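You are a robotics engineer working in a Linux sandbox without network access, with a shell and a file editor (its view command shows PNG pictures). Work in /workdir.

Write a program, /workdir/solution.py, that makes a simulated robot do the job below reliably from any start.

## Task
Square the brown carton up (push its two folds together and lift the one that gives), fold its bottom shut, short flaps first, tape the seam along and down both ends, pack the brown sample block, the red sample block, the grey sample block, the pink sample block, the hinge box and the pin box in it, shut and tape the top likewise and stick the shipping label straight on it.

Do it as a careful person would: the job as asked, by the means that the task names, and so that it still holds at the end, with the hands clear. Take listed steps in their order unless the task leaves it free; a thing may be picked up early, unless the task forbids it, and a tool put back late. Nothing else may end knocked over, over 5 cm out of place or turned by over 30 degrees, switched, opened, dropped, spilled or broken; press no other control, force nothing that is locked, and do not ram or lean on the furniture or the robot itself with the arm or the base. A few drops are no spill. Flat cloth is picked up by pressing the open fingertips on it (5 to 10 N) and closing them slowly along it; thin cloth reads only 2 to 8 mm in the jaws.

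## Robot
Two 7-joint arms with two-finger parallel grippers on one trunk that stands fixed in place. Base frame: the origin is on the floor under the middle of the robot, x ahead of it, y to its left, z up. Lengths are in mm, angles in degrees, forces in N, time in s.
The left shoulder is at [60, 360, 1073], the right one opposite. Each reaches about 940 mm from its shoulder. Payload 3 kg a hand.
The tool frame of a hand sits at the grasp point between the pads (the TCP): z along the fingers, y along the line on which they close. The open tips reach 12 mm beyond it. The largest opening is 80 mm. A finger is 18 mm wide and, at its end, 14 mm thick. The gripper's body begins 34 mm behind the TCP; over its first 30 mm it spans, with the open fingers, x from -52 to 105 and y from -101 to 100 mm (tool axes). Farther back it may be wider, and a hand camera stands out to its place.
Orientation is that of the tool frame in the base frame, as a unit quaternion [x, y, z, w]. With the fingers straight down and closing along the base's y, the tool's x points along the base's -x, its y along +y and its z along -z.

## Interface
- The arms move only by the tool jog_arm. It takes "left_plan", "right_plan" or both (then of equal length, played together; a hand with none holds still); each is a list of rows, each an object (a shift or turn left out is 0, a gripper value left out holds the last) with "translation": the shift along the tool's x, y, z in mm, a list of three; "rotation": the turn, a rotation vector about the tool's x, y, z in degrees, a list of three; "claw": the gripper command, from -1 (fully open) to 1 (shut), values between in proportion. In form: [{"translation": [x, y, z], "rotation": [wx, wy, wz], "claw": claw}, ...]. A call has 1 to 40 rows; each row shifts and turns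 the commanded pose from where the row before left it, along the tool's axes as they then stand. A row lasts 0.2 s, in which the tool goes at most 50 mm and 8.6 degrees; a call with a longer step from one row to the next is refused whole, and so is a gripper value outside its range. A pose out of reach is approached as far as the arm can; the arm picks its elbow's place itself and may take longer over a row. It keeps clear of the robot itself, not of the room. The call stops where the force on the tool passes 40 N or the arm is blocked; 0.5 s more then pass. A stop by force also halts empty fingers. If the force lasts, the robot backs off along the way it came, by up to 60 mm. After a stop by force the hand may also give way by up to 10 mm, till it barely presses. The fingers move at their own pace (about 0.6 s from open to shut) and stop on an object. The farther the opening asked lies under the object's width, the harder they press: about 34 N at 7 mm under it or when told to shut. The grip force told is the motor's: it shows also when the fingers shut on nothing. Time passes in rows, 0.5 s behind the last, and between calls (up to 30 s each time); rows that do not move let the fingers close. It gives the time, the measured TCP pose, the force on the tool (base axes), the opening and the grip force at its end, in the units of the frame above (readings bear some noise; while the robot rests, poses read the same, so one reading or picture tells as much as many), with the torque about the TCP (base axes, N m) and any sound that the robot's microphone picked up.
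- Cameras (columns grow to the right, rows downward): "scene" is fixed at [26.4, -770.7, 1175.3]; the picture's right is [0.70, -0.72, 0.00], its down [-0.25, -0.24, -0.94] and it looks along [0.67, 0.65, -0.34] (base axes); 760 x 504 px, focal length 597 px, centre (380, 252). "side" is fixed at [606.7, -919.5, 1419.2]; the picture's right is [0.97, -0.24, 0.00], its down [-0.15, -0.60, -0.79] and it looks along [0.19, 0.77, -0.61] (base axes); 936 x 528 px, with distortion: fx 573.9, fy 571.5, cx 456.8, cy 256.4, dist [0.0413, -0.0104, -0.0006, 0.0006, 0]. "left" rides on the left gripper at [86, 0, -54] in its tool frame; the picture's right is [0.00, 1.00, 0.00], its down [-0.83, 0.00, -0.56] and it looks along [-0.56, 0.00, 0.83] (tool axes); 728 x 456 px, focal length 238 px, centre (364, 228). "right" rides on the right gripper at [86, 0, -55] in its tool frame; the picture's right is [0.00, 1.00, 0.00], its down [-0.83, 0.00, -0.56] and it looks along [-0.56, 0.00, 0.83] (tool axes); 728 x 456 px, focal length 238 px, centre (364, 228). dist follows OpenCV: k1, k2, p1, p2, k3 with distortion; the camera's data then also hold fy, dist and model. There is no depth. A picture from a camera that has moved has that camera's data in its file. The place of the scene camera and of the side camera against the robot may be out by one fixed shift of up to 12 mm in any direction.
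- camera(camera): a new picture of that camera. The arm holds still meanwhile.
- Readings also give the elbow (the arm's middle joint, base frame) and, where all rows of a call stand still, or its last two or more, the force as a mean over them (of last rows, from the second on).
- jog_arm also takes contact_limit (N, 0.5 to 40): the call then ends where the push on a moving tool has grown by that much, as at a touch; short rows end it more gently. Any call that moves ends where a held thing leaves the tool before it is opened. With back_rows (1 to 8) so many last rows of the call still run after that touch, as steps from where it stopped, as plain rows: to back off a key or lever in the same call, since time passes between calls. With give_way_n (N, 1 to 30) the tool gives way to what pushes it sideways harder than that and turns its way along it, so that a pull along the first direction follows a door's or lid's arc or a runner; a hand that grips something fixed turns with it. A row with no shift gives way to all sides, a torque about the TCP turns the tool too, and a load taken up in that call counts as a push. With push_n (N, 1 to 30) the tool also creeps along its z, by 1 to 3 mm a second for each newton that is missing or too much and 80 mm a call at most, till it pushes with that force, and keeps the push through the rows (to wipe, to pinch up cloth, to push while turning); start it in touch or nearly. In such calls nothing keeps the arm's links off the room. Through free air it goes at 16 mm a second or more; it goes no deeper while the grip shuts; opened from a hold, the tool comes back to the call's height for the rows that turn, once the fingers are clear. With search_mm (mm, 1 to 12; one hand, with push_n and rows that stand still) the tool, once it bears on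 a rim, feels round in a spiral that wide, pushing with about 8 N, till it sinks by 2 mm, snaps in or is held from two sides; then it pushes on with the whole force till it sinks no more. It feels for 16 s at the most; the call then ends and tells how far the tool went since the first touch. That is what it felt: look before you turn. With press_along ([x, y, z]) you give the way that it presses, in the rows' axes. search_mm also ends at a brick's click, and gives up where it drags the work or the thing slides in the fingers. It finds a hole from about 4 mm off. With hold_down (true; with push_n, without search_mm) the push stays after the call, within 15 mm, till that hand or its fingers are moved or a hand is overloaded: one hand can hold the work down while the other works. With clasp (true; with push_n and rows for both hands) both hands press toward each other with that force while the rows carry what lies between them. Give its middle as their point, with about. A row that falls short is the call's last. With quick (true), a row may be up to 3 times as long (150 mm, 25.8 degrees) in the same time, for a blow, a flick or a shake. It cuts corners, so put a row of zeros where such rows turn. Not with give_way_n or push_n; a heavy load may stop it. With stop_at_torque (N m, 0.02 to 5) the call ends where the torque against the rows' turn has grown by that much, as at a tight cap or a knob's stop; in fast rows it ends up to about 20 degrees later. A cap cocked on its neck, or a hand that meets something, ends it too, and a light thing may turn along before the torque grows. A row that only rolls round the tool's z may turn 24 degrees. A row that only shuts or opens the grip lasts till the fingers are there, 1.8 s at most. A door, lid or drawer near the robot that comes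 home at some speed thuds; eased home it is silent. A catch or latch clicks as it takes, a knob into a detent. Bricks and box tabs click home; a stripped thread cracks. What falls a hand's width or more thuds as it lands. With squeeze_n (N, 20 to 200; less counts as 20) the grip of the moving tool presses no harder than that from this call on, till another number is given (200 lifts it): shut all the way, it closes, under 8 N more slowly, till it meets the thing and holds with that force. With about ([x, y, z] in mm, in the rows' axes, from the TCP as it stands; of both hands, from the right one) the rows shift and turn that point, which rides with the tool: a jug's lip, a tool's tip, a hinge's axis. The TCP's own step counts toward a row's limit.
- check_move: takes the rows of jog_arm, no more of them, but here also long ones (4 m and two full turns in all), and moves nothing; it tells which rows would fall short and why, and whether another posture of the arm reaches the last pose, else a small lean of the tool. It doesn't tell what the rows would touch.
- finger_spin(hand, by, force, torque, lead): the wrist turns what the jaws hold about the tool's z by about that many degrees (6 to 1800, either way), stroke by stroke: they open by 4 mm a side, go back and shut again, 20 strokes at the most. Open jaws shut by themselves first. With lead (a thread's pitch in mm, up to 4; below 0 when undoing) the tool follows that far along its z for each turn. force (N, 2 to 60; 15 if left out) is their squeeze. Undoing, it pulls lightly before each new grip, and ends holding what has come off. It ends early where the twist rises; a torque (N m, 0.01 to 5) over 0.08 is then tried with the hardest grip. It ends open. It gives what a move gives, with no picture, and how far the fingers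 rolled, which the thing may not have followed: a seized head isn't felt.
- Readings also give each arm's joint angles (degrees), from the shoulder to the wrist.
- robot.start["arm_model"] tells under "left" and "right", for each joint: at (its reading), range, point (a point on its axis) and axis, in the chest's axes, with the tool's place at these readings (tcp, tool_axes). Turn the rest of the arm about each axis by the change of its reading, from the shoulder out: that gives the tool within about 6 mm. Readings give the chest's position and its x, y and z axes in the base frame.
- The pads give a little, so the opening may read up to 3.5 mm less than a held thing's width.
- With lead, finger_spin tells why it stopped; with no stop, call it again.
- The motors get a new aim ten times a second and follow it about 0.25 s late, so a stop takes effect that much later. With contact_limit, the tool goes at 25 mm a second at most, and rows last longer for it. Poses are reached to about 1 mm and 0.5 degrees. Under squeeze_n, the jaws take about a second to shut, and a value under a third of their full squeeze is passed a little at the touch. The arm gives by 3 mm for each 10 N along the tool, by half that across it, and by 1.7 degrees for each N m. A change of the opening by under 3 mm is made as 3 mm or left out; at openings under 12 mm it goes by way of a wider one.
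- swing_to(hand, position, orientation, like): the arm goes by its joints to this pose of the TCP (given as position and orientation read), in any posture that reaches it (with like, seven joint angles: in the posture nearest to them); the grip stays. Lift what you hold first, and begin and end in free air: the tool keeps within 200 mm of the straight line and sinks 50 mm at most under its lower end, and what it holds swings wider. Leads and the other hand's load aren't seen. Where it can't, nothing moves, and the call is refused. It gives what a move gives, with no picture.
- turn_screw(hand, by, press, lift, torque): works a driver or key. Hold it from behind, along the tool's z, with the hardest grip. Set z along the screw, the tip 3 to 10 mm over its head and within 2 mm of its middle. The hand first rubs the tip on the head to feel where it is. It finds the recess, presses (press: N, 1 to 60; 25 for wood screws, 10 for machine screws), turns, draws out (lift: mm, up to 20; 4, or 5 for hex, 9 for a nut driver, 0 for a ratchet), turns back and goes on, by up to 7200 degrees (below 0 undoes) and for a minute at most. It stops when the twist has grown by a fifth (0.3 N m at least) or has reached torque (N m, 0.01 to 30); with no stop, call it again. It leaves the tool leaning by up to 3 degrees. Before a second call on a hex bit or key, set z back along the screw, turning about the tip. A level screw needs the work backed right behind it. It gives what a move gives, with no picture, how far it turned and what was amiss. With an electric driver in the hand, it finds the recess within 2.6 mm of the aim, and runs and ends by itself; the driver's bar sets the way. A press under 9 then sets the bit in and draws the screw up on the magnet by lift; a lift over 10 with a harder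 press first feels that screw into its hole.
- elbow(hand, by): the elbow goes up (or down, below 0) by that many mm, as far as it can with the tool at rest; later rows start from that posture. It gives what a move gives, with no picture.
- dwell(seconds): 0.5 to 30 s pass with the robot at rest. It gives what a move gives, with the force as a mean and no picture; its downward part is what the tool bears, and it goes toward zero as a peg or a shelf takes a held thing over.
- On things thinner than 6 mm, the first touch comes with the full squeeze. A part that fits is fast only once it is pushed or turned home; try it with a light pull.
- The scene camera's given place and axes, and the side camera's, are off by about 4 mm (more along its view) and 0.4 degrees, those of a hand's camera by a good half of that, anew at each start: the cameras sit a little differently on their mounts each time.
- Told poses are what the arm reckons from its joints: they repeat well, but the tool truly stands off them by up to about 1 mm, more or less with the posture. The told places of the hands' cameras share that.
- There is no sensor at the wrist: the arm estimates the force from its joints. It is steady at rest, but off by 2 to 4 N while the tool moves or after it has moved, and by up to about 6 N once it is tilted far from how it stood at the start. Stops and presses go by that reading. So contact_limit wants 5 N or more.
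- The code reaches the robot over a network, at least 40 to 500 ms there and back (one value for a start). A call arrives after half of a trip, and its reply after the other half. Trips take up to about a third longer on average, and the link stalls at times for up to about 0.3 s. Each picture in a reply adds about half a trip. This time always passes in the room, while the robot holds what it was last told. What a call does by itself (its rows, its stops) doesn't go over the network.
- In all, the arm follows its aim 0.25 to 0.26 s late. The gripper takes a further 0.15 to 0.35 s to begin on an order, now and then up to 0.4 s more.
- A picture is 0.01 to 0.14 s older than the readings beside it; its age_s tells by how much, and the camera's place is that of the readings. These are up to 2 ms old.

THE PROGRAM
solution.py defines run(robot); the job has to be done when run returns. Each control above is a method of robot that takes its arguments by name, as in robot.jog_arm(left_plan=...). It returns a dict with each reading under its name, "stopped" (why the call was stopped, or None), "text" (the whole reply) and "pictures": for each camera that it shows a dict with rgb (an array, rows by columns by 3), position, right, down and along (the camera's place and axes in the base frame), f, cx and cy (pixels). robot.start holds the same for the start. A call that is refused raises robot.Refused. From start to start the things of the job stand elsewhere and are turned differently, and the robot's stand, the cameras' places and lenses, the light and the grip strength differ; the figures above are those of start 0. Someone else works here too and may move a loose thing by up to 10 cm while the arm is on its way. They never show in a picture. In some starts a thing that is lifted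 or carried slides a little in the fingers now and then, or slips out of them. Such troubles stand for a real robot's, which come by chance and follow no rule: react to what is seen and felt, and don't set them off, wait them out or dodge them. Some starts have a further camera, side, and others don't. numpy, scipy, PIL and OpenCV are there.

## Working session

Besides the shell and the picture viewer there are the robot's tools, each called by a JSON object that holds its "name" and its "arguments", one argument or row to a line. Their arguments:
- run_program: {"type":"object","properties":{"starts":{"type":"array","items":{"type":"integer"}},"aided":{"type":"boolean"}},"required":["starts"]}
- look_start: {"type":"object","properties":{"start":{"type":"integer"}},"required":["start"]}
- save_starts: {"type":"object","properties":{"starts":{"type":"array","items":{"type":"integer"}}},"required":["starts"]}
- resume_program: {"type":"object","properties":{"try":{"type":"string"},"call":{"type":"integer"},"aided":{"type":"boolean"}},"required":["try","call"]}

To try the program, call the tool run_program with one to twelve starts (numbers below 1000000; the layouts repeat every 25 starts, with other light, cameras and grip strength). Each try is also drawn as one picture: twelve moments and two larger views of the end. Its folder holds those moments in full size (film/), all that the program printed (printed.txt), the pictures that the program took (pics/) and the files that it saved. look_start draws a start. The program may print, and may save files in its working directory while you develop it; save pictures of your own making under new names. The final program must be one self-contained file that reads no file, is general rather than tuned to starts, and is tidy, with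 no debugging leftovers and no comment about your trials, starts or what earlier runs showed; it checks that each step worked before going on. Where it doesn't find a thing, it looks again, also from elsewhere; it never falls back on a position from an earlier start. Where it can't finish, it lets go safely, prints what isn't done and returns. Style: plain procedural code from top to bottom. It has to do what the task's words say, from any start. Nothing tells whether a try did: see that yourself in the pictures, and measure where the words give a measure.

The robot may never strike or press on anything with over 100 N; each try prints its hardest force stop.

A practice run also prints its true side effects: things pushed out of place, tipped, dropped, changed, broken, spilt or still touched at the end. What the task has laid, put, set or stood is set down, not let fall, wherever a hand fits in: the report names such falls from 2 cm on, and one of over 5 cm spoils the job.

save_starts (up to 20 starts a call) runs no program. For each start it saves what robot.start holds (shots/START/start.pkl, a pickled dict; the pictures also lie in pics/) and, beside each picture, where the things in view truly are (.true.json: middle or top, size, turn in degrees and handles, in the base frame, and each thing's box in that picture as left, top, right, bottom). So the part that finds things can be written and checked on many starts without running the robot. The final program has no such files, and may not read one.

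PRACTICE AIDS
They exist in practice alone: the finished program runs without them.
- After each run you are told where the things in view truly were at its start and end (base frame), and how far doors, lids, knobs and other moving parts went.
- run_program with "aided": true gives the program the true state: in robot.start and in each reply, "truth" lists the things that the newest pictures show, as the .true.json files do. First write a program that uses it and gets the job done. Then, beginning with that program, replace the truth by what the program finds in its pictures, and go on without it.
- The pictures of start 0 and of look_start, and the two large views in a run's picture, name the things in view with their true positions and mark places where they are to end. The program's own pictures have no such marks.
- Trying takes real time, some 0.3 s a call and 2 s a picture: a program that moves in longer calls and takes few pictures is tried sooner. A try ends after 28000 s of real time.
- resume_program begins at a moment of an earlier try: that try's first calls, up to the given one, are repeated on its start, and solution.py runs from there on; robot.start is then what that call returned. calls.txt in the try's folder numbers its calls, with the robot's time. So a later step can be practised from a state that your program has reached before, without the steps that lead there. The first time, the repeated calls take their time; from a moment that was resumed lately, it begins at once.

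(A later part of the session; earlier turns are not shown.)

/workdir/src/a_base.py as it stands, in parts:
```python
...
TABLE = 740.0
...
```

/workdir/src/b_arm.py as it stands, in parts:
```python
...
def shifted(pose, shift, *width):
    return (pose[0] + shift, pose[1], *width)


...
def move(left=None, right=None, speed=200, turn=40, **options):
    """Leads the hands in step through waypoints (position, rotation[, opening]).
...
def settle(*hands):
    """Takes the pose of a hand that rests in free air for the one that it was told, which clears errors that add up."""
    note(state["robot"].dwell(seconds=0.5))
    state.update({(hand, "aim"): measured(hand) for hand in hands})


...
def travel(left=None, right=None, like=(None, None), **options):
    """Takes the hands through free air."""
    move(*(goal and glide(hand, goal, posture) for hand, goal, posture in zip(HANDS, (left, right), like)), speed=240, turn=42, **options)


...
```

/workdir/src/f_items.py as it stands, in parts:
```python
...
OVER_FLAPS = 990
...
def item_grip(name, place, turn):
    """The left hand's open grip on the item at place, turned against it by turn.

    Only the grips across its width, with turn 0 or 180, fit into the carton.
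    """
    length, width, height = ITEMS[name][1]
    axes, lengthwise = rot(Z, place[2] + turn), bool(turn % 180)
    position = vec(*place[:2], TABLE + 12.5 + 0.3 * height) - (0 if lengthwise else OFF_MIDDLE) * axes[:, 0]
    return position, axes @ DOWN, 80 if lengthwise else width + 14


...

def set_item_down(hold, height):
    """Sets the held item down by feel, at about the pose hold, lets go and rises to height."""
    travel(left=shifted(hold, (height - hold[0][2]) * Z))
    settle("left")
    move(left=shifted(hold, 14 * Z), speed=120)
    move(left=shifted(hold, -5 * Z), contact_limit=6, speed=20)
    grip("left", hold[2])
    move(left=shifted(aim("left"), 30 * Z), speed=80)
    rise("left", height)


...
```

```bash
cd /workdir && cat src/h_flaps.py src/i_tape.py src/j_turn.py src/k_pack.py; cat dev/dbg.py dev/r2.py dev/x1.py dev/mk.sh dev/mock.py dev/stubs.py
```

```text
# ---------------------------------------------------------------- folding the flaps

def set_rim(values, lower):
    """Notes the frame of the rim that is being worked on: origin in its middle, y along the seam, z up."""
    middle, turn = carton_pose(values, False, lower)
    state["rim"] = middle + 52 * Z, turn


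def at_rim(position, turn, *width):
    origin, axes = state["rim"]
    return (origin + axes @ position, axes @ turn, *width)


def short_flap_poses(y, z, lean):
    return {hand: at_rim(vec(-33, SIDE[hand] * y, z), rot(X, -SIDE[hand] * lean) @ DOWN, 80) for hand in HANDS}


def fold_short_flaps(values, lower):
    """Each hand's inner finger bends a short flap down against the wall, so that it springs back to level."""
    set_rim(values, lower)
    travel(*short_flap_poses(190, 125, 0).values())
    move_both([short_flap_poses(190, 75, 0)], speed=100)
    move_both([short_flap_poses(*step) for step in ((135, 72, 0), (128, 50, 6), (128, 18, 12), (128, -5, 12), (131, -24, 5),
                                                    (145, -24, 0), (159, -24, 0), (159, -24, 0))], speed=40)
    move_both([short_flap_poses(*step) for step in ((135, -24, 3), (128, -5, 10), (128, 30, 10), (135, 110, 0))], speed=80)
    return find_carton(values, (0, 0, 90, 90), lower)


def long_flap_poses(far, near, gap=0):
    """The shut fingertips gap mm off the outsides of the long flaps, when these are folded by the angles far and near."""
    poses = {}
    for hand, angle, turn in (("left", far, rot(X, -30) @ rot(Y, 30) @ rot(Z, 180) @ DOWN), ("right", near, rot(Y, -28) @ DOWN)):
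        s = SIDE[hand]
        along, normal = vec(-s * sin(angle), 0, cos(angle)), vec(s * cos(angle), 0, sin(angle))
        nearest = (cuboid((-9, -14, 12), (9, 14, 12)) @ turn.T @ normal).min()
        poses[hand] = at_rim(vec(85 * s, 60, 0) + 62 * along + (2 + gap - nearest) * normal, turn, 0)
    return poses


def fold_long_flaps(values, lower):
    """Creases the long flaps one after the other, so that one hand can press them shut."""
    set_rim(values, lower)
    start = long_flap_poses(0, 0, 25)
    travel(*(shifted(start[hand], 90 * Z, 0) for hand in HANDS))
    move_both([start, long_flap_poses(0, 0, 6)], speed=100)
    move_both([long_flap_poses(*angles) for angles in ((0, 0), (10, 10), (20, 20), (35, 35), (50, 50), (65, 45), (78, 40), (88, 35),
                                                       (70, 45), (50, 55), (45, 70), (42, 80), (42, 88))], speed=45)
    end = long_flap_poses(35, 35, 30)
    move_both([long_flap_poses(42, 65), long_flap_poses(42, 42), end, {hand: shifted(end[hand], 60 * Z) for hand in HANDS}], speed=80)
    return find_carton(values, (42, 42, 90, 90), lower)


def hold_pose(angle, above=0):
    """The left hand with a fingertip on either long flap, near the far end of the seam."""
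    return at_rim(vec(0, 95, 72 * cos(angle) + 17 + above), rot(X, -30) @ rot(Z, -90) @ DOWN, 2 * min(40, 85 - 72 * sin(angle)))


def hold_flaps_shut(values, lower):
    """Presses both long flaps shut with the left hand, which stays there. Gives where the carton then stands."""
    set_rim(values, lower)
    travel(left=hold_pose(33, 40))
    move(left=[hold_pose(angle) for angle in (33, 38, 45, 55)], speed=50)
    for _ in range(3):
        move(left=[hold_pose(angle) for angle in (65, 75, 85, 90)], speed=50)
        move(left=hold_pose(90, -12), speed=25)
        if measured("left")[0][2] - state["rim"][0][2] < 17:
            break
    else:
        raise Trouble("the long flaps would not shut")
    travel(right=facing(at_rim(vec(-190, -190, 230), DOWN)[0], state["rim"][0]))
    values, quality = see_carton([look(hand) for hand in HANDS], values, SHUT, lower)
    if quality < 0.5:
        raise Trouble("the shut carton was not found")
    set_rim(values, lower)
    return values


# ---------------------------------------------------------------- taping

TAPING_POSTURE = (-10, 45, -10, -75, 105, 108, 140)
END, TOP = 136.5, 13.0


def gun_pose(y, z, lean):
    """The right hand when the gun's roller is at y, z of the rim's frame and its handle trails by lean."""
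    u, v = -sin(lean) * Y - cos(lean) * Z, sin(lean) * Z - cos(lean) * Y
    return at_rim(vec(-2, y, z) - 175 * u + 27 * v, np.column_stack([u, v, np.cross(u, v)]) @ DOWN)


def steady_pose(above, aside=0, back=0):
    """The left hand's shut fingers on the far flap, beside the gun's way."""
    return at_rim(vec(65 + aside, 60 + back, 18 + above), rot(Z, -70) @ rot(X, -42) @ rot(Z, -115) @ DOWN, 0)


def roll(*steps, speed=30):
    """Leads the roller through steps (y, z, lean) and gives what was heard meanwhile."""
    state["heard"] = ""
    move(right=[gun_pose(*step) for step in steps], speed=speed, turn=18)
    return state["heard"]


def feel_with_roller(step, way):
    """Moves the roller along way through step, where it should touch, and shifts the rim's frame to fit the touch."""
    origin, axes = state["rim"]
    expected, way = gun_pose(*step), axes @ way
    if not move(right=shifted(expected, 15 * way), contact_limit=6, speed=15):
        raise Trouble("the roller did not meet the carton")
    state["rim"] = origin + way * (way @ (aim("right")[0] - expected[0])), axes
    move(left=shifted(aim("left"), -4 * Z), speed=25)


def roll_tape():
    """Rolls the tape up one end wall, along the seam and down the other end wall, and cuts it there.

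    The roller goes round the corners in the air, because it would jam on them.
    """
    roll((-155, 0, -38), (-147, -62, -38), speed=70)
    feel_with_roller((-END, -62, -38), Y)
    if "rip" not in roll((2.5 - END, -62, -38), (2.5 - END, -2, -38)):
        raise Trouble("the tape did not catch on the end wall")
    roll((-END, 8, -36), (-131, 18, -22), (-118, 20, -2))
    feel_with_roller((-118, TOP, -2), -Z)
    if "rip" not in roll((-118, TOP - 1.3, -2), (-15, TOP - 1.3, -2), speed=40):
        raise Trouble("the tape did not catch on the seam")
    move(left=[hold_pose(90, 30), shifted(hold_pose(90, 50), state["rim"][1] @ (90 * X), 0), steady_pose(30, 30), steady_pose(8)], speed=80)
    settle("left")
    move(left=steady_pose(-10), speed=30)
    roll((121, TOP - 1.3, -2), speed=40)
    roll((125, TOP + 3, 5), (135, TOP + 3, 35), (END + 6, 6, 56), (END + 6, -2, 56))
    settle("right")
    for wall in END - vec(2, 4.5, 7, 9.5, 12):
        if "rip" in roll((wall, -2, 56), speed=20):
            break
    if "rip" not in roll((wall - 0.5, -2, 56), (wall - 0.5, -57, 56)):
        raise Trouble("the tape did not catch on the second end wall")
    for lean in (38, 34, 30, 26):
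        if "snap" in roll((wall + 1, -57, lean), speed=20):
            break
    else:
        raise Trouble("the tape was not cut")
    roll((175, -55, 30), speed=50)


def tape_seam(values, lower):
    values = hold_flaps_shut(values, lower)
    take_gun()
    move(right=shifted(aim("right"), 120 * Z))
    move(right=glide("right", gun_pose(-175, 60, -30), like=TAPING_POSTURE), speed=150, turn=30)
    roll_tape()
    move(left=[steady_pose(30, 30), steady_pose(170, 190, 200)], speed=120)
    move(right=[gun_pose(175, 60, 20), gun_pose(-60, 90, 0)], speed=120, turn=30)
    travel(right=shifted(gun_grip(GUN_PARK), 200 * Z))
    put_gun(GUN_PARK)
    return find_carton(values, SHUT, lower)


# ---------------------------------------------------------------- turning the carton over

TURNING_PLACE = vec(640, -240, 0)
LEVEL_POSTURES = ((-10, 45, -20, -100, -115, 125, 25), (-28, 40, 8, -110, 76, 92, -16))


def upright_clasp(place, shear, z, gap):
    """Both hands from above, the sides of their fingers gap mm off the end walls of the carton at place."""
    middle, turn = vec(*place[:2], z), rot(Z, place[2] + shear - 90)
    return {hand: (middle + rot(Z, place[2]) @ (SIDE[hand] * (132.5 + gap) * Y), turn @ tool(-Z, SIDE[hand] * Y), 60) for hand in HANDS}


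def carry_between_hands(values, goal, lower):
    """Takes the shut carton between both hands and sets it down at goal."""
    start, shear = values[:3], values[3]
    z = carton_pose(values, False, lower)[0][2] + 35
    travel(*upright_clasp(start, shear, z + 70, 12).values())
    move_both([upright_clasp(start, shear, z, 12)], speed=80)
    settle(*HANDS)
    move_both([upright_clasp(start, shear, z, -2.5), upright_clasp(start, shear, z + 6, -2.5)], speed=25)
    move_both([upright_clasp(place, shear, z + 6, -2.5) for place in np.linspace(start, goal, 8)[1:]], speed=100, turn=25)
    move_both([upright_clasp(goal, shear, z, -2.5), upright_clasp(goal, shear, z, 20)], speed=30)
    move_both([upright_clasp(goal, shear, z + 70, 40)])


def level_clasp(middle, roll, gap):
    """Both hands nearly level, their fingertips gap mm off the end walls, rolled toward the robot."""
    return {hand: (middle + SIDE[hand] * (137.4 + gap) * Y, rot(Y, -roll) @ tool(vec(0, -SIDE[hand] * sin(75), -cos(75)), Z), 44)
            for hand in HANDS}


def tumble(point, angle, start, goal):
    """Gives the carton, tipped by angle so far, a quarter turn between the hands, which hold it at its point.

    Its middle goes from start to goal, and its lowest edge stays close to the table.
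    """
    corners = np.vstack(carton_parts(90, SHUT, OPEN)) - point

    def held(turned, lift, gap):
        turn = rot(Y, angle + turned)
        middle = start + (goal - start) * np.clip(turned / 30 - 2, 0, 1) + turn @ point
        return level_clasp(vec(*middle[:2], TABLE + lift - (corners @ turn.T)[:, 2].min()), 90 - turned, gap)

    travel(*held(0, 60, 30).values(), like=LEVEL_POSTURES)
    move_both([held(0, 0, 12)], speed=80)
    settle(*HANDS)
    move_both([held(0, 0, -3.5), held(0, 8, -3.5)], speed=25)
    move_both([held(turned, 8, -3.5) for turned in range(10, 91, 10)], speed=100, turn=25)
    move_both([held(90, 0, -3.5), held(90, 0, 10)], speed=25)
    move_both([held(90, 60, 30)])


def turn_carton_over(values):
    carry_between_hands(values, TURNING_PLACE, OPEN)
    peek("carried")
    tumble(vec(0, 0, 0), 0, TURNING_PLACE, TURNING_PLACE)
    peek("lying")
    tumble(vec(-33, 0, -27.5), 90, TURNING_PLACE, PACKING_PLACE)
    peek("over")
    move(*(shifted(aim(hand), vec(0, 40 * SIDE[hand], 160)) for hand in HANDS))
    return find_carton((*PACKING_PLACE, 90), OPEN, SHUT)


# ---------------------------------------------------------------- packing

def take_for_packing(name, carton):
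    for _ in range(10):
        turn = best_grip(name, state["items"][name], obstacles(name, carton), (0, 180))
        if turn is None:
            make_room(name, carton, OVER_FLAPS)
        elif take_item(name, turn, OVER_FLAPS):
            return
    raise Trouble(f"the {name} could not be picked up")


def pack_items(values):
    """Stacks the items in two piles in the carton's middle, which leaves the short flaps room to swing down."""
    travel(right=facing(vec(600, values[1] - 420, 1120), vec(*values[:2], 850)))
    piles = [4.0, 4.0]
    for k, name in enumerate(ITEMS):
        take_for_packing(name, (values, *OPEN_BOUNDS))
        yaw = values[2] + 180 * (k % 2)
        hold = item_grip(name, (*values[:2] + 42 * vec(cos(yaw), sin(yaw)), yaw), 0)
        set_item_down(shifted(hold, piles[k % 2] * Z, hold[2]), OVER_FLAPS)
        piles[k % 2] += ITEMS[name][1][2]
        del state["items"][name]
        peek(name)
    return find_carton(values, OPEN, SHUT)

# ======== debug layer
import pickle, time, traceback
np.set_printoptions(precision=1, suppress=True, linewidth=200)
D = {'calls': 0, 'truth': {}, 'fit': 0}
class Proxy:
    def __init__(s, r): s.r = r; s.start = r.start; s.Refused = r.Refused
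    def __getattr__(s, n):
        def f(**kw):
            r = getattr(s.r, n)(**kw); D['calls'] += 1
            if r.get('truth'):
                for t in r['truth']: D['truth'][t['name']] = dict(t, at=r.get('clock', state['now']['clock']))
            if 'left_position' in r:
                ex = [l for l in r['text'].split('\n') if l.strip() and not l.startswith(('clock', 'left_', 'right_', 'chest', 'stopped', 'truth', 'taken', 'left joints', 'right joints', 'stops so far'))]
                who = [fr.name for fr in traceback.extract_stack() if fr.name not in ('move', 'move_both', 'f', 'travel', 'grip', 'look', 'rise', '<listcomp>', 'w')][-1]
                with open('trace.txt', 'a') as fo:
                    fo.write(f"{D['calls']} {r['clock']} {who} " + ' | '.join(f"{[round(a) for a in r[h + '_position']]} F{r[h + '_ft_force']} T{r[h + '_ft_torque']} o{r[h + '_opening']} q{[round(a) for a in r[h + '_joint angles']]}" for h in HANDS if n == 'jog_arm' and h + '_plan' in kw or n != 'jog_arm' and h in kw.values()) + f" {(r.get('stopped') or '')[:90]} {' / '.join(ex)[:150] if n != 'camera' else 'CAM'}\n")
                if any('leant' in l for l in ex): print('  !', who, [l for l in ex if 'leant' in l])
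            return r
        return f
def tr(name): return D['truth'].get(name, {})
def flaps():
    return ' '.join(f"{''.join(w[0] for w in n.split()[2:])}{t['now']:.0f}" for n, t in sorted(D['truth'].items()) if 'now' in t and t['at'] > state['now']['clock'] - 4)
def say(*a): print(f"[{D['calls']} {state['now']['clock']:.0f}s]", *a)
def dump(name, obj):
    D['fit'] += 1; pickle.dump(obj, open(f"{name}{D['calls']:03d}.pkl", 'wb'))
def slim(p): return {k: v for k, v in p.items() if k not in ('red', 'blue', 'light')}
def keep(): return {k: v for k, v in state.items() if k not in ('robot', 'now')}
_see_carton = see_carton
def see_carton(pics, guess, upper, lower, lying=False):
    v, q = _see_carton(pics, guess, upper, lower, lying)
    dump('carton', dict(pics=[slim(p) for p in pics], guess=guess, upper=upper, lower=lower, lying=lying, v=v, q=q, truth=dict(D['truth']), state=keep()))
    c = tr('brown carton'); e = ''
    if c and c['at'] > state['now']['clock'] - 4:
        m, R = carton_pose(v, lying, lower); sd = R @ vec(85 * sin(v[3]) + 1.75, -85 * cos(v[3]), 0)
        e = f"err{min((m + k * sd - c['centre'] for k in (1, -1)), key=np.linalg.norm)} yaw{c['yaw']}"
    if not D.get('quiet'): say('carton', v, f'q{q:.2f}', e, flaps())
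    return v, q
def checkpoint(name):
    say('==', name); pickle.dump(keep(), open(f'state_{name}.pkl', 'wb'))
def begin(robot, saved=None):
    state.clear(); state.update(pickle.load(open(saved, 'rb')) if saved else {})
    state.update(robot=Proxy(robot), now=dict(robot.start), heard='')
    if not saved: state.update({(h, 'aim'): measured(h) for h in HANDS})
def probe(tag):
    pic = look('right'); dump('gun_' + tag, dict(pic=slim(pic), pose=measured('right'), aim=aim('right'), truth=tr('red tape gun'), state=keep()))
    g = tr('red tape gun'); p, R = measured('right'); n = state['now']
    say(tag, 'gun', R.T @ (np.array(g['centre']) - p) if g and g['at'] > n['clock'] - 1 else None, 'off', p - aim('right')[0], 'F', n['right_ft_force'], n['left_ft_force'], 'o', n['right_opening'], 'heard', state['heard'].split()); state['heard'] = ''
def guarded(robot, steps, saved=None):
    begin(robot, saved)
    try: steps()
    except Trouble as t: say('TROUBLE', str(t)[:150], [(f.name, f.lineno) for f in traceback.extract_tb(t.__traceback__)][2:-1])
def peek(tag, cam='scene'):
    state['robot'].camera(camera=cam); n = state['now']; c = tr('brown carton'); g = tr('red tape gun'); p, R = measured('right')
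    say(tag, 'box', box_in_rim(), flaps(), 'gun', R.T @ (np.array(g['centre']) - p) if g and g['at'] > n['clock'] - 1 else None, 'offR', p - aim('right')[0], 'FR', n['right_ft_force'], 'FL', n['left_ft_force'], 'o', n['right_opening'], state['heard'].split()); state['heard'] = ''
def resumed(robot, steps, path):
    d = pickle.load(open('/workdir/runs/' + path, 'rb')); d = d.get('state', d)
    state.clear(); state.update(d); state.update(robot=Proxy(robot), now=dict(robot.start), heard='')
    if 'clock' not in state['now']: note(state['robot'].dwell(seconds=0.5))
    try: steps()
    except Trouble as t: say('TROUBLE', str(t)[:150], [(f.name, f.lineno) for f in traceback.extract_tb(t.__traceback__)][2:-1])
def true_box():
    c = tr('brown carton'); R = rot(Z, c['yaw'] + 90); m = np.array(c['centre'])
    return min((m + k * 86.75 * R[:, 0] for k in (1, -1)), key=lambda q: np.linalg.norm((q - state['rim'][0])[:2])), wrap(c['yaw'] + 90, 180)
def box_in_rim():
    m, yaw = true_box(); o, R = state['rim']
    return vec(*(R.T @ (m - o))[:2], wrap(yaw - np.degrees(np.arctan2(R[1, 0], R[0, 0])), 180))

def steps():
    survey(); clear_carton_area(); park_gun()
    v = square_carton(stand_carton(open_carton())); state['v'] = v; checkpoint('squared')
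    v = fold_short_flaps(v, OPEN); state['v'] = v; checkpoint('short')
    v = fold_long_flaps(v, OPEN); state['v'] = v; checkpoint('long')
    v = tape_seam(v, OPEN); state['v'] = v; checkpoint('taped')
    v = turn_carton_over(v); state['v'] = v; checkpoint('over')
    v = pack_items(v); state['v'] = v; checkpoint('packed')
def run(robot): guarded(robot, steps)

def peek(tag):
    state['robot'].camera(camera='left'); r = state['robot'].camera(camera='right')
    say(tag, [(t['name'][:3], (np.array(t['centre']) - (*state['v'][:2], TABLE)).round().tolist(), t['yaw'], t['tilt']) for t in r['truth'] if 'carton' not in t['name'] and 'centre' in t and abs(t['centre'][1] + 175) < 120 and t['centre'][0] < 700], tr('brown carton')['centre'])
def steps():
    state['v'] = pack_items(state['v']); checkpoint('packed')
def run(robot): resumed(robot, steps, '054_start5/state_over.pkl')
#!/bin/bash
cd /workdir; cat src/[a-y]_*.py $(for f in "$@"; do echo dev/$f; done) > solution.py; python3 -m py_compile solution.py && python3 -m pyflakes solution.py 2>/dev/null | head; echo built $(wc -l < solution.py)
"""dry run: python3 dev/mock.py [start]  - kinematic mock, perception stubs return their guess"""
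import sys, os, pickle, numpy as np, importlib.util
from scipy.spatial.transform import Rotation
os.chdir('/workdir/tmp')
spec = importlib.util.spec_from_file_location('sol', '/workdir/solution.py'); S = importlib.util.module_from_spec(spec); spec.loader.exec_module(S)
N = int(sys.argv[1]) if len(sys.argv) > 1 else 5
start = pickle.load(open(f'/workdir/shots/{N}/start.pkl', 'rb'))
sv = {k: pickle.load(open(f'/workdir/runs/037_start{N}/{k}.pkl', 'rb')) for k in 'abcdef'}
import traceback
class Mock:
    class Refused(Exception): pass
    def __init__(s):
        s.start = start; s.t = 0; s.pose = {h: (np.array(start[h + '_position'], float), Rotation.from_quat(start[h + '_orientation']).as_matrix()) for h in S.HANDS}
        s.q = {h: S.link_angles(h, start[h + '_joint angles']) for h in S.HANDS}; s.o = {h: 80 for h in S.HANDS}; s.n = {h: 0 for h in S.HANDS}; s.warned = set()
    def reply(s, stopped=None):
        r = dict(clock=round(s.t, 1), stopped=stopped, text='heard: rip snap', pictures={})
        for h in S.HANDS:
            k = -S.SIDE[h]
            r.update({h + '_position': s.pose[h][0].tolist(), h + '_orientation': Rotation.from_matrix(s.pose[h][1]).as_quat().tolist(), h + '_ft_force': [0, 0, 0], h + '_ft_torque': [0, 0, 0], h + '_opening': s.o[h], h + '_grip_force': 0, h + '_elbow': [200, 360 * S.SIDE[h], 1350],
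                      h + '_joint angles': ((s.q[h] - S.vec(0, 0, 0, 0, 0, 180, 45 * k)) * S.vec(k, 1, k, -1, k, -1, k)).tolist()})
        return r
    def warn(s, what):
        who = [(f.name, f.lineno) for f in traceback.extract_stack() if f.filename.endswith('solution.py') and f.name not in ('move', 'move_both', 'f', 'travel', 'grip', 'look', 'rise')][-1]
        if (who, what[:12]) not in s.warned: s.warned.add((who, what[:12])); print('   WARN', who, what)
    def jog_arm(s, left_plan=None, right_plan=None, **o):
        assert not (left_plan and right_plan) or len(left_plan) == len(right_plan)
        for h, plan in (('left', left_plan), ('right', right_plan)):
            for row in plan or []:
                t, w = np.array(row['translation']), np.array(row['rotation'])
                assert np.linalg.norm(t) <= 50 and np.linalg.norm(w) <= 8.6, (t, w)
                p, R = s.pose[h]; s.pose[h] = (p + R @ t, R @ Rotation.from_rotvec(np.radians(w)).as_matrix())
                if 'claw' in row: s.o[h] = max(40 * (1 - row['claw']), getattr(S, 'MOCK_WIDTH', lambda h, p: 0)(h, s.pose[h][0]))
                f = S.postures(h, s.pose[h])
                if not len(f): s.warn(f'{h} unreachable {s.pose[h][0].round()}'); continue
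                d = ((f - s.q[h]) ** 2).sum(1) + 0.3 * (np.maximum(0, 15 - S.joint_room(f)) ** 2).sum(1); q = f[d.argmin()]
                if (np.abs(q - s.q[h]).max() if abs(q[1]) > 12 else max(abs((q - s.q[h])[[0, 2]].sum()), np.abs(q - s.q[h])[3:].max())) > 28: s.warn(f'{h} jump {s.q[h].round()} -> {q.round()} at {s.pose[h][0].round()}')
                elif S.joint_room(q).min() < 3: s.warn(f'{h} limit {q.round()} at {s.pose[h][0].round()}')
                s.q[h] = q
        s.t += 0.2 * len(left_plan or right_plan) + 0.7
        if o.get('contact_limit') and any(f.name.startswith('feel') for f in traceback.extract_stack()):
            for h, plan in (('left', left_plan), ('right', right_plan)):
                if plan: d = np.array(plan[-1]['translation']); s.pose[h] = (s.pose[h][0] - 15 * s.pose[h][1] @ d / max(np.linalg.norm(d), 1e-6), s.pose[h][1])
            return s.reply('as much as was asked')
        return s.reply()
    def dwell(s, seconds): s.t += seconds; return s.reply()
    def camera(s, camera):
        if camera not in S.HANDS: return dict(stopped=None, text='', pictures={})
        k = {'left': 'ace', 'right': 'bdf'}[camera][min(s.n[camera], 2)]; s.n[camera] += 1
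        d = sv[k]; return dict(stopped=None, text='', pictures={camera: d['pictures'][camera] if 'pictures' in d else d['pic'] if 'pic' in d else d}, truth=[])
exec(open('/workdir/dev/stubs.py').read())
S.run(Mock())
_survey = S.survey
def survey():
    _survey()
    S.see_gun = lambda pic: (S.state['gun'], 1)
    S.see_flat_carton = lambda pic: ((S.vec(*S.SQUARING_PLACE[:2], 3) if flat.pop() else S.state['carton']), 1)
    S._see_carton = lambda pics, guess, upper, lower, lying=False: (S.vec(*guess[:4], *upper), 1)
    S.see_item = lambda pic, name, area: (S.state['items'][name].copy(), 1)
    S.see_label = lambda pic: (S.state['label'], 1)
    S.dump = lambda *a: None
flat = [1] * 20 + [0]
S.survey = survey
def MOCK_WIDTH(h, p):
    names = [f.name for f in traceback.extract_stack()]
    f = sys._getframe()
    while f and f.f_code.co_name != 'take_item': f = f.f_back
    if f: return S.ITEMS[f.f_locals['name']][1][0 if f.f_locals['turn'] % 180 else 1]
    return 22 if 'take_gun' in names else 0
S.MOCK_WIDTH = MOCK_WIDTH
S.peek = lambda *a: None
S.probe = lambda *a: None
```

```bash
cd /workdir && ls runs/055_start5 && cat runs/055_start5/trace.txt | cut -c1-330 && cat runs/055_start5/printed.txt
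```

```text
calls.txt
film
film.png
pics
printed.txt
solution.py
trace.txt
1 354.4 pack_items [602, -496, 1103] F[0.1, 1.7, 0.9] T[-0.18, 0.05, 0.22] o43.9 q[-54, 6, 35, 108, 19, 76, -115]  
2 356.2 approach_item [624, 110, 990] F[-2.1, -2.7, 0.6] T[0.14, -0.22, 0.04] o80.0 q[-21, 24, 49, 108, -21, 57, -48]  
3 357.7 approach_item [624, 110, 849] F[-3.4, -1.7, -2.6] T[0.12, -0.32, -0.06] o80.0 q[-14, 38, 40, 111, -34, 44, -40]  
4 358.8 settle   
6 360.4 take_item [623, 109, 788] F[-2.0, -2.0, 0.1] T[0.22, -0.17, 0.0] o62.0 q[-10, 44, 34, 109, -39, 39, -38]  
7 362.1 take_item [624, 110, 759] F[-1.8, -1.7, -1.4] T[0.17, -0.1, 0.07] o62.0 q[-8, 47, 32, 108, -41, 37, -37]  
8 363.8 take_item [624, 110, 759] F[-1.9, -1.8, -1.3] T[0.18, -0.13, 0.08] o47.7 q[-8, 47, 32, 108, -41, 37, -37]  
9 364.8 take_item [624, 110, 774] F[-3.9, -1.9, -2.1] T[0.27, -0.39, -0.16] o47.6 q[-9, 46, 33, 108, -40, 38, -37]  
10 366.6 take_item [623, 109, 990] F[-1.0, -1.8, -2.3] T[0.21, -0.04, -0.01] o47.6 q[-21, 24, 50, 108, -22, 57, -48]  
11 370.1 set_item_down [632, -176, 990] F[0.5, -2.0, -1.2] T[0.21, 0.12, -0.08] o47.6 q[32, 56, 25, 47, -21, 80, 50]  
12 371.2 settle   
13 373.6 set_item_down [634, -177, 777] F[-1.9, -2.1, -1.6] T[0.19, -0.09, 0.0] o47.6 q[31, 72, 23, 50, -25, 62, 52]  
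14 375.3 set_item_down [639, -180, 774] F[-0.6, -2.0, -1.5] T[0.08, -0.06, -0.06] o47.6 q[32, 73, 23, 49, -25, 61, 52] stopped in row 5 (left hand): the arm was blocked (forearm on something outside); the comm the left forearm leant on something, up to 42 N / hardest press of base, trunk or arm so far: 41 N
  ! set_item_down ['the left forearm leant on something, up to 42 N']
[14 375s] TROUBLE stopped in row 5 (left hand): the arm was blocked (forearm on something outside); the commanded pose is now the measured one [('pack_items', 1228), ('set_item_down', 824)]
```

```bash
cd /workdir && ls runs/055_start5/film runs/055_start5/pics; cat dev/mont.py; cat dev/geo.py
```

```text
runs/055_start5/film:
00_289s.png
01_289s.png
02_305s.png
03_305s.png
04_323s.png
05_323s.png
06_340s.png
07_340s.png
08_359s.png
09_359s.png
10_375s.png
11_375s.png

runs/055_start5/pics:
221_right.json
221_right.png
227_left.json
227_left.png
import sys, cv2, numpy as np
# usage: mont.py out cols scale file[:x0,y0,x1,y1] ...
out, cols, sc = sys.argv[1], int(sys.argv[2]), float(sys.argv[3])
ims = []
for a in sys.argv[4:]:
    f, *c = a.split(':')
    im = cv2.imread(f)
    if c:
        x0, y0, x1, y1 = map(int, c[0].split(',')); im = im[y0:y1, x0:x1]
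    im = cv2.resize(im, None, fx=sc, fy=sc, interpolation=cv2.INTER_CUBIC if sc > 1 else cv2.INTER_AREA)
    cv2.putText(im, f.split('/')[-1][:-4], (4, 14), 0, 0.5, (0, 255, 255), 1)
    ims.append(im)
H = max(i.shape[0] for i in ims); W = max(i.shape[1] for i in ims)
ims = [cv2.copyMakeBorder(i, 0, H - i.shape[0], 0, W - i.shape[1], 0) for i in ims]
while len(ims) % cols: ims.append(np.zeros_like(ims[0]))
cv2.imwrite(out, np.vstack([np.hstack(ims[i:i + cols]) for i in range(0, len(ims), cols)]))
import numpy as np
from lib0 import V, rot, X, Y, Z
def parts(op):
    o = op / 2
    return {'body': ((-32, -101, -104), (32, 101, -34)), 'block': ((-52, -22, -94), (-32, 22, -34)), 'cam': ((67, -18, -73), (105, 18, -35)), 'stick': ((32, -6, -98), (72, 6, -60)),
            'wrist': ((-46, -46, -260), (46, 46, -104)), 'f+': ((-9, o, -12), (9, o + 14, 12)), 'f-': ((-9, -o - 14, -12), (9, -o, 12)),
            's+': ((-10, o + 3, -34), (10, o + 26, -12)), 's-': ((-10, -o - 26, -34), (10, -o - 3, -12))}
def panel(o, a, b, step=4):
    na, nb = int(np.linalg.norm(a) / step) + 2, int(np.linalg.norm(b) / step) + 2
    return (o + np.linspace(0, 1, na)[:, None, None] * a + np.linspace(0, 1, nb)[None, :, None] * b).reshape(-1, 3)
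def box(L=0, R=0, N=0, F=0):
    """box frame: origin at rim centre, long axis y; flap angles (0 upright, 90 shut)"""
    s, c = lambda d: np.sin(np.radians(d)), lambda d: np.cos(np.radians(d))
    return {'L': panel(V(-79, 120, -4), 158 * X, 86 * V(0, -s(L), c(L))), 'R': panel(V(-79, -120, -4), 158 * X, 86 * V(0, s(R), c(R))),
            'N': panel(V(-85, -120, 0), 240 * Y, 86 * V(s(N), 0, c(N))), 'F': panel(V(85, -120, 0), 240 * Y, 86 * V(-s(F), 0, c(F))),
            'walls': np.vstack([panel(V(x, -120, -101), 240 * Y, 101 * Z) for x in (-85, 85)] + [panel(V(-85, y, -101), 170 * X, 97 * Z) for y in (-120, 120)]),
            'floor': panel(V(-85, -120, -97), 170 * X, 240 * Y, 8)}
def clear(p, R, op, pans, below=12):
    out = {}
    for pn, P in pans.items():
        Q = (P - p) @ R
        for hn, (lo, hi) in parts(op).items():
            d = np.maximum(np.array(lo) - Q, Q - np.array(hi))
            sd = (np.linalg.norm(np.maximum(d, 0), axis=1) + np.minimum(d.max(1), 0)).min() - 1.75
            if sd < below: out[hn + ':' + pn] = int(round(sd))
    return out
```

```bash
cd /workdir && python3 dev/mont.py tmp/m.png 2 1.0 runs/055_start5/film/10_375s.png runs/055_start5/film/11_375s.png && python3 -c "
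import cv2; print(cv2.imread('/workdir/tmp/m.png').shape)"
```

```text
(400, 1280, 3)
```

View /workdir/tmp/m.png

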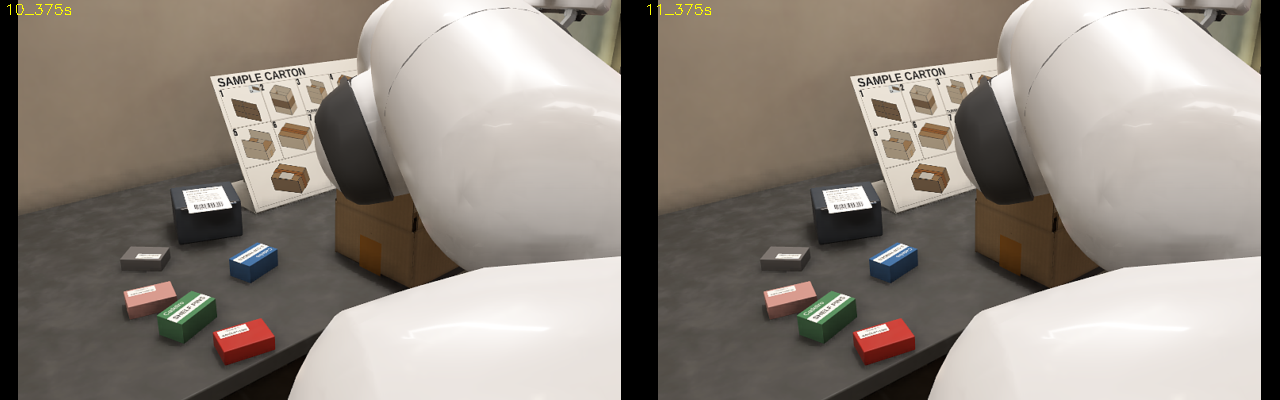

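```bash
cd /workdir
python3 - <<'E'
import re
p='/workdir/src/f_items.py'; s=open(p).read()
s=s.replace("TABLE + 12.5 + 0.3 * height","TABLE + 12 + 0.5 * height")
s=s.replace('''def set_item_down(hold, height):
    """Sets the held item down by feel, at about the pose hold, lets go and rises to height."""
    travel(left=shifted(hold, (height - hold[0][2]) * Z))
    settle("left")
    move(left=shifted(hold, 14 * Z), speed=120)
    move(left=shifted(hold, -5 * Z), contact_limit=6, speed=20)
''','''def set_item_down(hold, height, lowest=TABLE):
    """Sets the held item down by feel, at about the pose hold but not under lowest, lets go and rises to height."""
    travel(left=shifted(hold, (height - hold[0][2]) * Z))
    settle("left")
    move(left=shifted(hold, max(14, lowest + 8 - hold[0][2]) * Z), speed=120)
    settle("left")
    move(left=shifted(hold, max(-5, lowest - hold[0][2]) * Z), contact_limit=6, speed=20)
''')
open(p,'w').write(s)
p='/workdir/src/k_pack.py'; s=open(p).read()
s=s.replace("hold[2]), OVER_FLAPS)","hold[2]), OVER_FLAPS, WRIST_CLEAR)")
s=s.replace("def take_for_packing","WRIST_CLEAR = 777\n\n\ndef take_for_packing")
open(p,'w').write(s)
E
bash dev/mk.sh dbg.py r2.py && python3 dev/mock.py 13 2>&1 | tail -12; bash dev/mk.sh dbg.py x1.py
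```

```text
built 1313
   WARN ('put_gun', 643) right limit [   2.   97. -112.  -66.  105.   72.  -12.] at [ 672. -787.  948.]
[125 273s] carton [ 685. -270.   50.   88.   90.   90.   90.   90.] q1.00  
[125 273s] == taped
   WARN ('tumble', 1189) left limit [  34.   98.  -87. -108.  -53.  180.   16.] at [640. -73. 936.]
   WARN ('tumble', 1190) left limit [  33.   99.  -86. -107.  -54.  179.   18.] at [640. -77. 921.]
   WARN ('tumble', 1192) left limit [  29.   98.  -82. -101.  -64.  173.   28.] at [640. -94. 876.]
   WARN ('find_carton', 601) right limit [  41.   96. -116. -108.  108.   22.  -18.] at [ 582. -400. 1042.]
   WARN ('find_carton', 601) right jump [  44.   97. -118. -109.  100.   30.  -54.] -> [  55.   68. -102. -109.   77.   58.  -58.] at [ 585. -406. 1042.]
[151 331s] carton [ 608. -175.    0.   90.    0.    0.    0.    0.] q1.00  
[151 331s] == over
[275 516s] carton [ 608. -175.    0.   90.    0.    0.    0.    0.] q1.00  
[275 516s] == packed
built 1310
```

{"name": "resume_program", "arguments": {
  "try": "054_start5",
  "call": 179,
  "aided": true
}}

```text
start 5: the program ran to its end; ended at 588 s after 143 calls; force stops 0; side effects: none; picture: runs/056_start5/film.png
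truly, at the start (base frame, mm): brown carton middle [737.0, -156.0, 742.0], turned -99.0 degrees; sample block middle [624.0, 94.0, 751.0], turned -86.0 degrees; brown carton inside top [693.0, -149.0, 828.0], turned -99.0 degrees; sample block middle [572.0, 218.0, 751.0], turned 78.0 degrees; sample block middle [877.0, 221.0, 751.0], turned -134.0 degrees; sample block middle [748.0, 270.0, 751.0], turned 76.0 degrees; hinge box middle [737.0, 92.0, 756.0], turned 106.0 degrees; pin box middle [665.0, 251.0, 756.0], turned -68.0 degrees; shipping label middle [907.0, 81.0, 815.0], turned -111.0 degrees; brown carton back bottom flap middle [618.0, -310.0, 752.0], turned to 0.0 degrees (shut 90.0, open 0.0); brown carton front bottom flap middle [644.0, -142.0, 742.0], turned to 0.0 degrees (shut 90.0, open 0.0); brown carton left bottom flap middle [653.0, -108.0, 749.0], turned to 0.0 degrees (shut 90.0, open 0.0); brown carton back wall middle [711.0, -324.0, 752.0], turned to 178.0 degrees (shut 90.0, open 0.0); brown carton right bottom flap middle [617.0, -345.0, 745.0], turned to -0.0 degrees (shut 90.0, open 0.0); brown carton left wall middle [742.0, -121.0, 749.0], turned to 2.0 degrees (shut 90.0, open 0.0); brown carton right wall middle [706.0, -359.0, 745.0], turned to 2.0 degrees (shut 90.0, open 0.0)
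truly, at the end (base frame, mm): brown carton middle [695.0, -173.0, 792.0], turned -90.0 degrees; sample block middle [649.0, -176.0, 755.0], turned 0.0 degrees; sample block middle [566.0, -175.0, 755.0], turned -180.0 degrees; sample block middle [650.0, -176.0, 777.0], turned -180.0 degrees; hinge box middle [649.0, -175.0, 804.0], turned -179.0 degrees; pin box middle [566.0, -176.0, 804.0], turned -180.0 degrees; shipping label middle [907.0, 81.0, 815.0], turned -111.0 degrees; brown carton right top flap middle [609.0, -298.0, 882.0], turned to 0.5 degrees (shut 90.0, open 0.0); brown carton left top flap middle [608.0, -55.0, 882.0], turned to -0.2 degrees (shut 90.0, open 0.0); brown carton right wall middle [609.0, -299.0, 792.0], turned to 87.8 degrees (shut 90.0, open 0.0); brown carton left wall middle [608.0, -55.0, 792.0], turned to 87.8 degrees (shut 90.0, open 0.0); brown carton back top flap middle [522.0, -180.0, 886.0], turned to 0.5 degrees (shut 90.0, open 0.0); brown carton front top flap middle [695.0, -173.0, 886.0], turned to 0.2 degrees (shut 90.0, open 0.0); brown carton right bottom flap middle [607.0, -255.0, 746.0], turned to 90.0 degrees (shut 90.0, open 0.0); brown carton left bottom flap middle [610.0, -98.0, 746.0], turned to 90.0 degrees (shut 90.0, open 0.0); brown carton back wall middle [522.0, -180.0, 792.0], turned to 92.2 degrees (shut 90.0, open 0.0)
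truly, parts that move: brown carton back bottom flap turns from 90 (shut) to 0 (open) degrees: 0 at the start, 0 to 90.2 on the way, 90.2 at the end; brown carton front bottom flap turns from 90 (shut) to 0 (open) degrees: 0 at the start, 0 to 90.2 on the way, 90.2 at the end; brown carton left bottom flap turns from 90 (shut) to 0 (open) degrees: 0 at the start, 0 to 90 on the way, 90 at the end; brown carton back wall turns from 90 (shut) to 0 (open) degrees: 178 at the start, 92.2 to 178 on the way, 92.2 at the end; brown carton right bottom flap turns from 90 (shut) to 0 (open) degrees: -0 at the start, -0 to 90 on the way, 90 at the end; brown carton left wall turns from 90 (shut) to 0 (open) degrees: 2 at the start, 2 to 87.8 on the way, 87.8 at the end; brown carton right wall turns from 90 (shut) to 0 (open) degrees: 2 at the start, 2 to 87.8 on the way, 87.8 at the end; brown carton right top flap turns from 90 (shut) to 0 (open) degrees: 0.5 at the start, 0.5 to 0.5 on the way, 0.5 at the end
[20 380s] brown sample block [('sam', [41.0, -0.0, 15.0], 0.0, 0)] [695.0, -173.0, 792.0]
[39 412s] red sample block [('sam', [41.0, -0.0, 15.0], 0.0, 0), ('sam', [-42.0, 1.0, 15.0], -180.0, 0)] [695.0, -173.0, 792.0]
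[83 495s] grey sample block [('sam', [41.0, -0.0, 15.0], 0.0, 0), ('sam', [-42.0, 1.0, 15.0], -180.0, 0), ('sam', [42.0, -0.0, 37.0], -180.0, 0)] [695.0, -173.0, 792.0]
[102 524s] pink sample block [('sam', [41.0, -0.0, 15.0], 0.0, 0), ('sam', [-42.0, 1.0, 15.0], -180.0, 0), ('sam', [42.0, -0.0, 37.0], -180.0, 0), ('sam', [-44.0, -1.0, 37.0], 0.0, 0)] [695.0, -173.0, 792.0]
[121 553s] hinge box [('sam', [41.0, -0.0, 15.0], 0.0, 0), ('sam', [-42.0, 1.0, 15.0], -180.0, 0), ('sam', [42.0, -0.0, 37.0], -180.0, 0), ('sam', [-44.0, -1.0, 37.0], 0.0, 0), ('hin', [41.0, 1.0, 64.0], -179.0, 0)] [695.0, -173.0, 792.0]
[140 583s] pin box [('sam', [41.0, -0.0, 15.0], 0.0, 0), ('sam', [-42.0, 1.0, 15.0], -180.0, 0), ('sam', [42.0, -0.0, 37.0], -180.0, 0), ('sam', [-44.0, -1.0, 37.0], 0.0, 0), ('hin', [41.0, 1.0, 64.0], -179.0, 0), ('pin', [-42.0, -0.0, 64.0], -180.0, 0)] [695.0, -173.0, 792.0]
[143 587s] carton [ 607.4 -175.8    0.1   92.2    2.1    1.4   -1.4    6.9] q0.73 err[-0.9  0.6  0.5] yaw-90.0 btf0 ftf0 lbf90 ltf-0 lw88 rbf90 rtf0 rw88
[143 587s] == packed
```

```bash
cd /workdir && tail -3 runs/056_start5/calls.txt | cut -c1-200; grep -h "carton \[" runs/04[1-9]*/printed.txt runs/05*/printed.txt | grep -o "lw[0-9]*" | sort | uniq -c; grep -h "carton \[" runs/042*/printed.txt | cut -c1-200; grep "take_item\|set_item" runs/056_start5/trace.txt | cut -c1-120 | sed -n '1,24p'
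```

```text
320 587.4 s jog_arm
321 587.5 s camera
322 587.7 s camera
      2 lw39
      1 lw40
      1 lw41
      1 lw58
      1 lw59
      2 lw60
     14 lw88
      2 lw89
[43 84s] carton [ 672.8 -396.4    0.3   39.3    2.2   -2.3   -2.4    1.8] q0.91 err[-1.6 -1.6 -0.2] yaw-90.0 bbf0 btf0 bw141 lbf0 lw39 rbf0 rw39
[56 119s] carton [ 640.3 -254.9    0.4   57.    -0.3    0.3   -4.2   -2. ] q0.82 err[2.  3.9 1. ] yaw-90.0 bbf-0 bw121 fbf0 lbf-0 lw59 rbf0 rw59
[67 148s] carton [ 684.2 -265.9   49.6   89.3   -3.     1.4   -3.2    1.7] q0.74 err[0.2 0.7 1. ] yaw-39.0 bbf-0 bw91 fbf0 lbf0 lw89 rbf-0 rw89
[74 170s] carton [ 683.1 -266.    49.6   88.8   -2.5   -0.9   88.1   92.3] q0.78 err[-0.4  1.1  1. ] yaw-39.0 bbf-0 bw92 fbf0 lbf106 lw88 rbf106 rw88
[81 189s] carton [ 681.2 -267.8   49.8   88.5   42.1   36.7   90.    91.3] q0.83 err[-0.5  1.4  1. ] yaw-39.0 bbf35 bw92 fbf42 lbf93 lw88 rbf92 rw88
[43 76s] carton [ 673.9 -383.7   -0.2   41.8    1.7    0.8   -3.6    1.8] q0.88 err[-1.9 -2.4 -0.2] yaw-90.0 bbf0 bw139 lbf0 ltf0 lw41 rbf0 rw41
[56 108s] carton [ 636.8 -254.3   -0.9   58.6    0.3   -0.2   -3.3    1.1] q0.81 err[0.1 6.1 1. ] yaw-90.0 bbf0 bw120 fbf0 lbf0 lw60 rbf0 rw60
[67 134s] carton [ 683.1 -264.1   49.6   89.4   -3.5   -0.3   -1.2    2.4] q0.72 err[-0.8  3.4  1. ] yaw-39.0 bbf0 bw92 fbf0 lbf0 lw88 rbf-0 rw88
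[74 155s] carton [ 680.1 -262.4   50.    90.    -1.9   -1.1   90.    90. ] q0.79 err[-0.6  2.1  1. ] yaw-39.0 bbf0 bw92 fbf0 lbf92 lw88 rbf91 rw88
[81 173s] carton [ 678.1 -263.1   48.5   88.6   41.    37.1   90.    87.2] q0.80 err[-1.9  3.3  1. ] yaw-40.0 bbf35 bw92 fbf42 lbf91 lw88 rbf91 rw88
6 360.8 take_item [624, 111, 791] F[-2.3, -1.7, -1.4] T[0.19, -0.2, 0.03] o62.0 q[-10, 44, 35, 109, -38, 39, -38]  
7 362.5 take_item [624, 110, 763] F[-1.8, -1.3, -0.7] T[0.14, -0.14, 0.06] o62.0 q[-8, 47, 32, 108, -40, 37, -37]  
8 364.1 take_item [624, 110, 763] F[-1.8, -1.4, -0.6] T[0.15, -0.15, 0.04] o47.5 q[-8, 47, 32, 108, -40, 37, -37]  
9 365.1 take_item [624, 110, 778] F[-1.8, -1.1, -2.0] T[0.07, -0.18, -0.16] o47.5 q[-9, 45, 33, 108, -39, 38, -38]  
10 367.0 take_item [624, 111, 990] F[-3.7, -1.4, -3.3] T[0.11, -0.34, -0.03] o47.5 q[-20, 24, 49, 108, -21, 57, -49]  
11 370.5 set_item_down [634, -175, 990] F[-2.3, 0.7, -1.5] T[-0.06, -0.23, 0.0] o47.5 q[32, 56, 25, 47, -21, 80, 50]  
13 374.0 set_item_down [634, -175, 785] F[-1.3, -1.4, -1.4] T[0.1, -0.14, 0.08] o47.5 q[31, 70, 23, 52, -25, 62, 52]  
15 376.4 set_item_down [634, -176, 776] F[-0.5, -0.4, -1.8] T[0.01, 0.01, 0.08] o47.5 q[32, 72, 23, 50, -25, 62, 52]  
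16 377.6 set_item_down [634, -176, 777] F[-0.9, -0.9, -1.3] T[0.0, 0.0, 0.04] o62.5 q[32, 72, 23, 50, -25, 62, 52]  
17 378.6 set_item_down [634, -176, 807] F[-1.8, -1.3, -2.2] T[0.14, -0.11, -0.09] o62.5 q[31, 68, 23, 53, -24, 63, 52]  
18 380.2 set_item_down [634, -176, 990] F[-1.3, -1.2, -2.5] T[0.09, -0.13, -0.02] o62.5 q[32, 56, 24, 47, -20, 80, 50]  
25 388.4 take_item [569, 203, 791] F[0.0, -1.8, -0.7] T[0.22, -0.02, -0.03] o62.1 q[5, 28, 11, 130, -12, 24, 104]  
26 390.1 take_item [570, 203, 763] F[-1.2, -1.3, 1.0] T[0.19, -0.07, 0.06] o62.1 q[6, 32, 9, 128, -14, 21, 104]  
27 391.9 take_item [570, 204, 763] F[-0.9, -1.0, 1.4] T[0.2, 0.01, 0.07] o47.5 q[6, 32, 9, 128, -14, 21, 104]  
28 392.9 take_item [570, 203, 777] F[-1.4, -0.3, 0.8] T[-0.07, -0.13, -0.09] o47.5 q[6, 29, 10, 129, -13, 22, 104]  
29 394.8 take_item [569, 203, 989] F[-3.7, -0.9, -1.2] T[0.1, -0.38, -0.05] o47.5 q[3, 3, 14, 128, -1, 49, 96]  
30 402.1 set_item_down [581, -176, 989] F[-1.2, 0.0, -1.1] T[-0.02, -0.02, -0.1] o47.5 q[16, 52, 49, 67, -38, 76, -118] 
32 405.6 set_item_down [581, -176, 786] F[0.3, -1.4, -2.4] T[0.16, 0.09, 0.0] o47.5 q[20, 66, 40, 70, -44, 59, -115]  
34 408.0 set_item_down [581, -175, 777] F[-0.7, -1.6, -1.8] T[0.15, -0.06, 0.04] o47.5 q[19, 68, 41, 69, -46, 59, -115] 
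35 409.2 set_item_down [581, -176, 777] F[-0.5, -1.6, -1.5] T[0.16, -0.04, 0.01] o62.5 q[19, 68, 41, 69, -46, 59, -115] 
36 410.2 set_item_down [582, -175, 806] F[-0.9, -2.0, -0.1] T[0.19, -0.11, -0.08] o62.5 q[18, 65, 42, 71, -45, 61, -115]
37 411.8 set_item_down [582, -175, 990] F[-0.9, 0.3, -0.6] T[-0.13, 0.03, -0.06] o62.5 q[17, 51, 48, 68, -37, 76, -118] 
52 435.5 take_item [845, 237, 791] F[-2.1, -0.8, -1.2] T[0.06, -0.24, -0.02] o79.8 q[0, 74, 20, 44, -21, 66, -28]  
53 437.3 take_item [845, 238, 764] F[-4.0, -2.3, -1.8] T[0.08, -0.38, 0.05] o79.8 q[1, 78, 19, 40, -21, 65, -29]  
```

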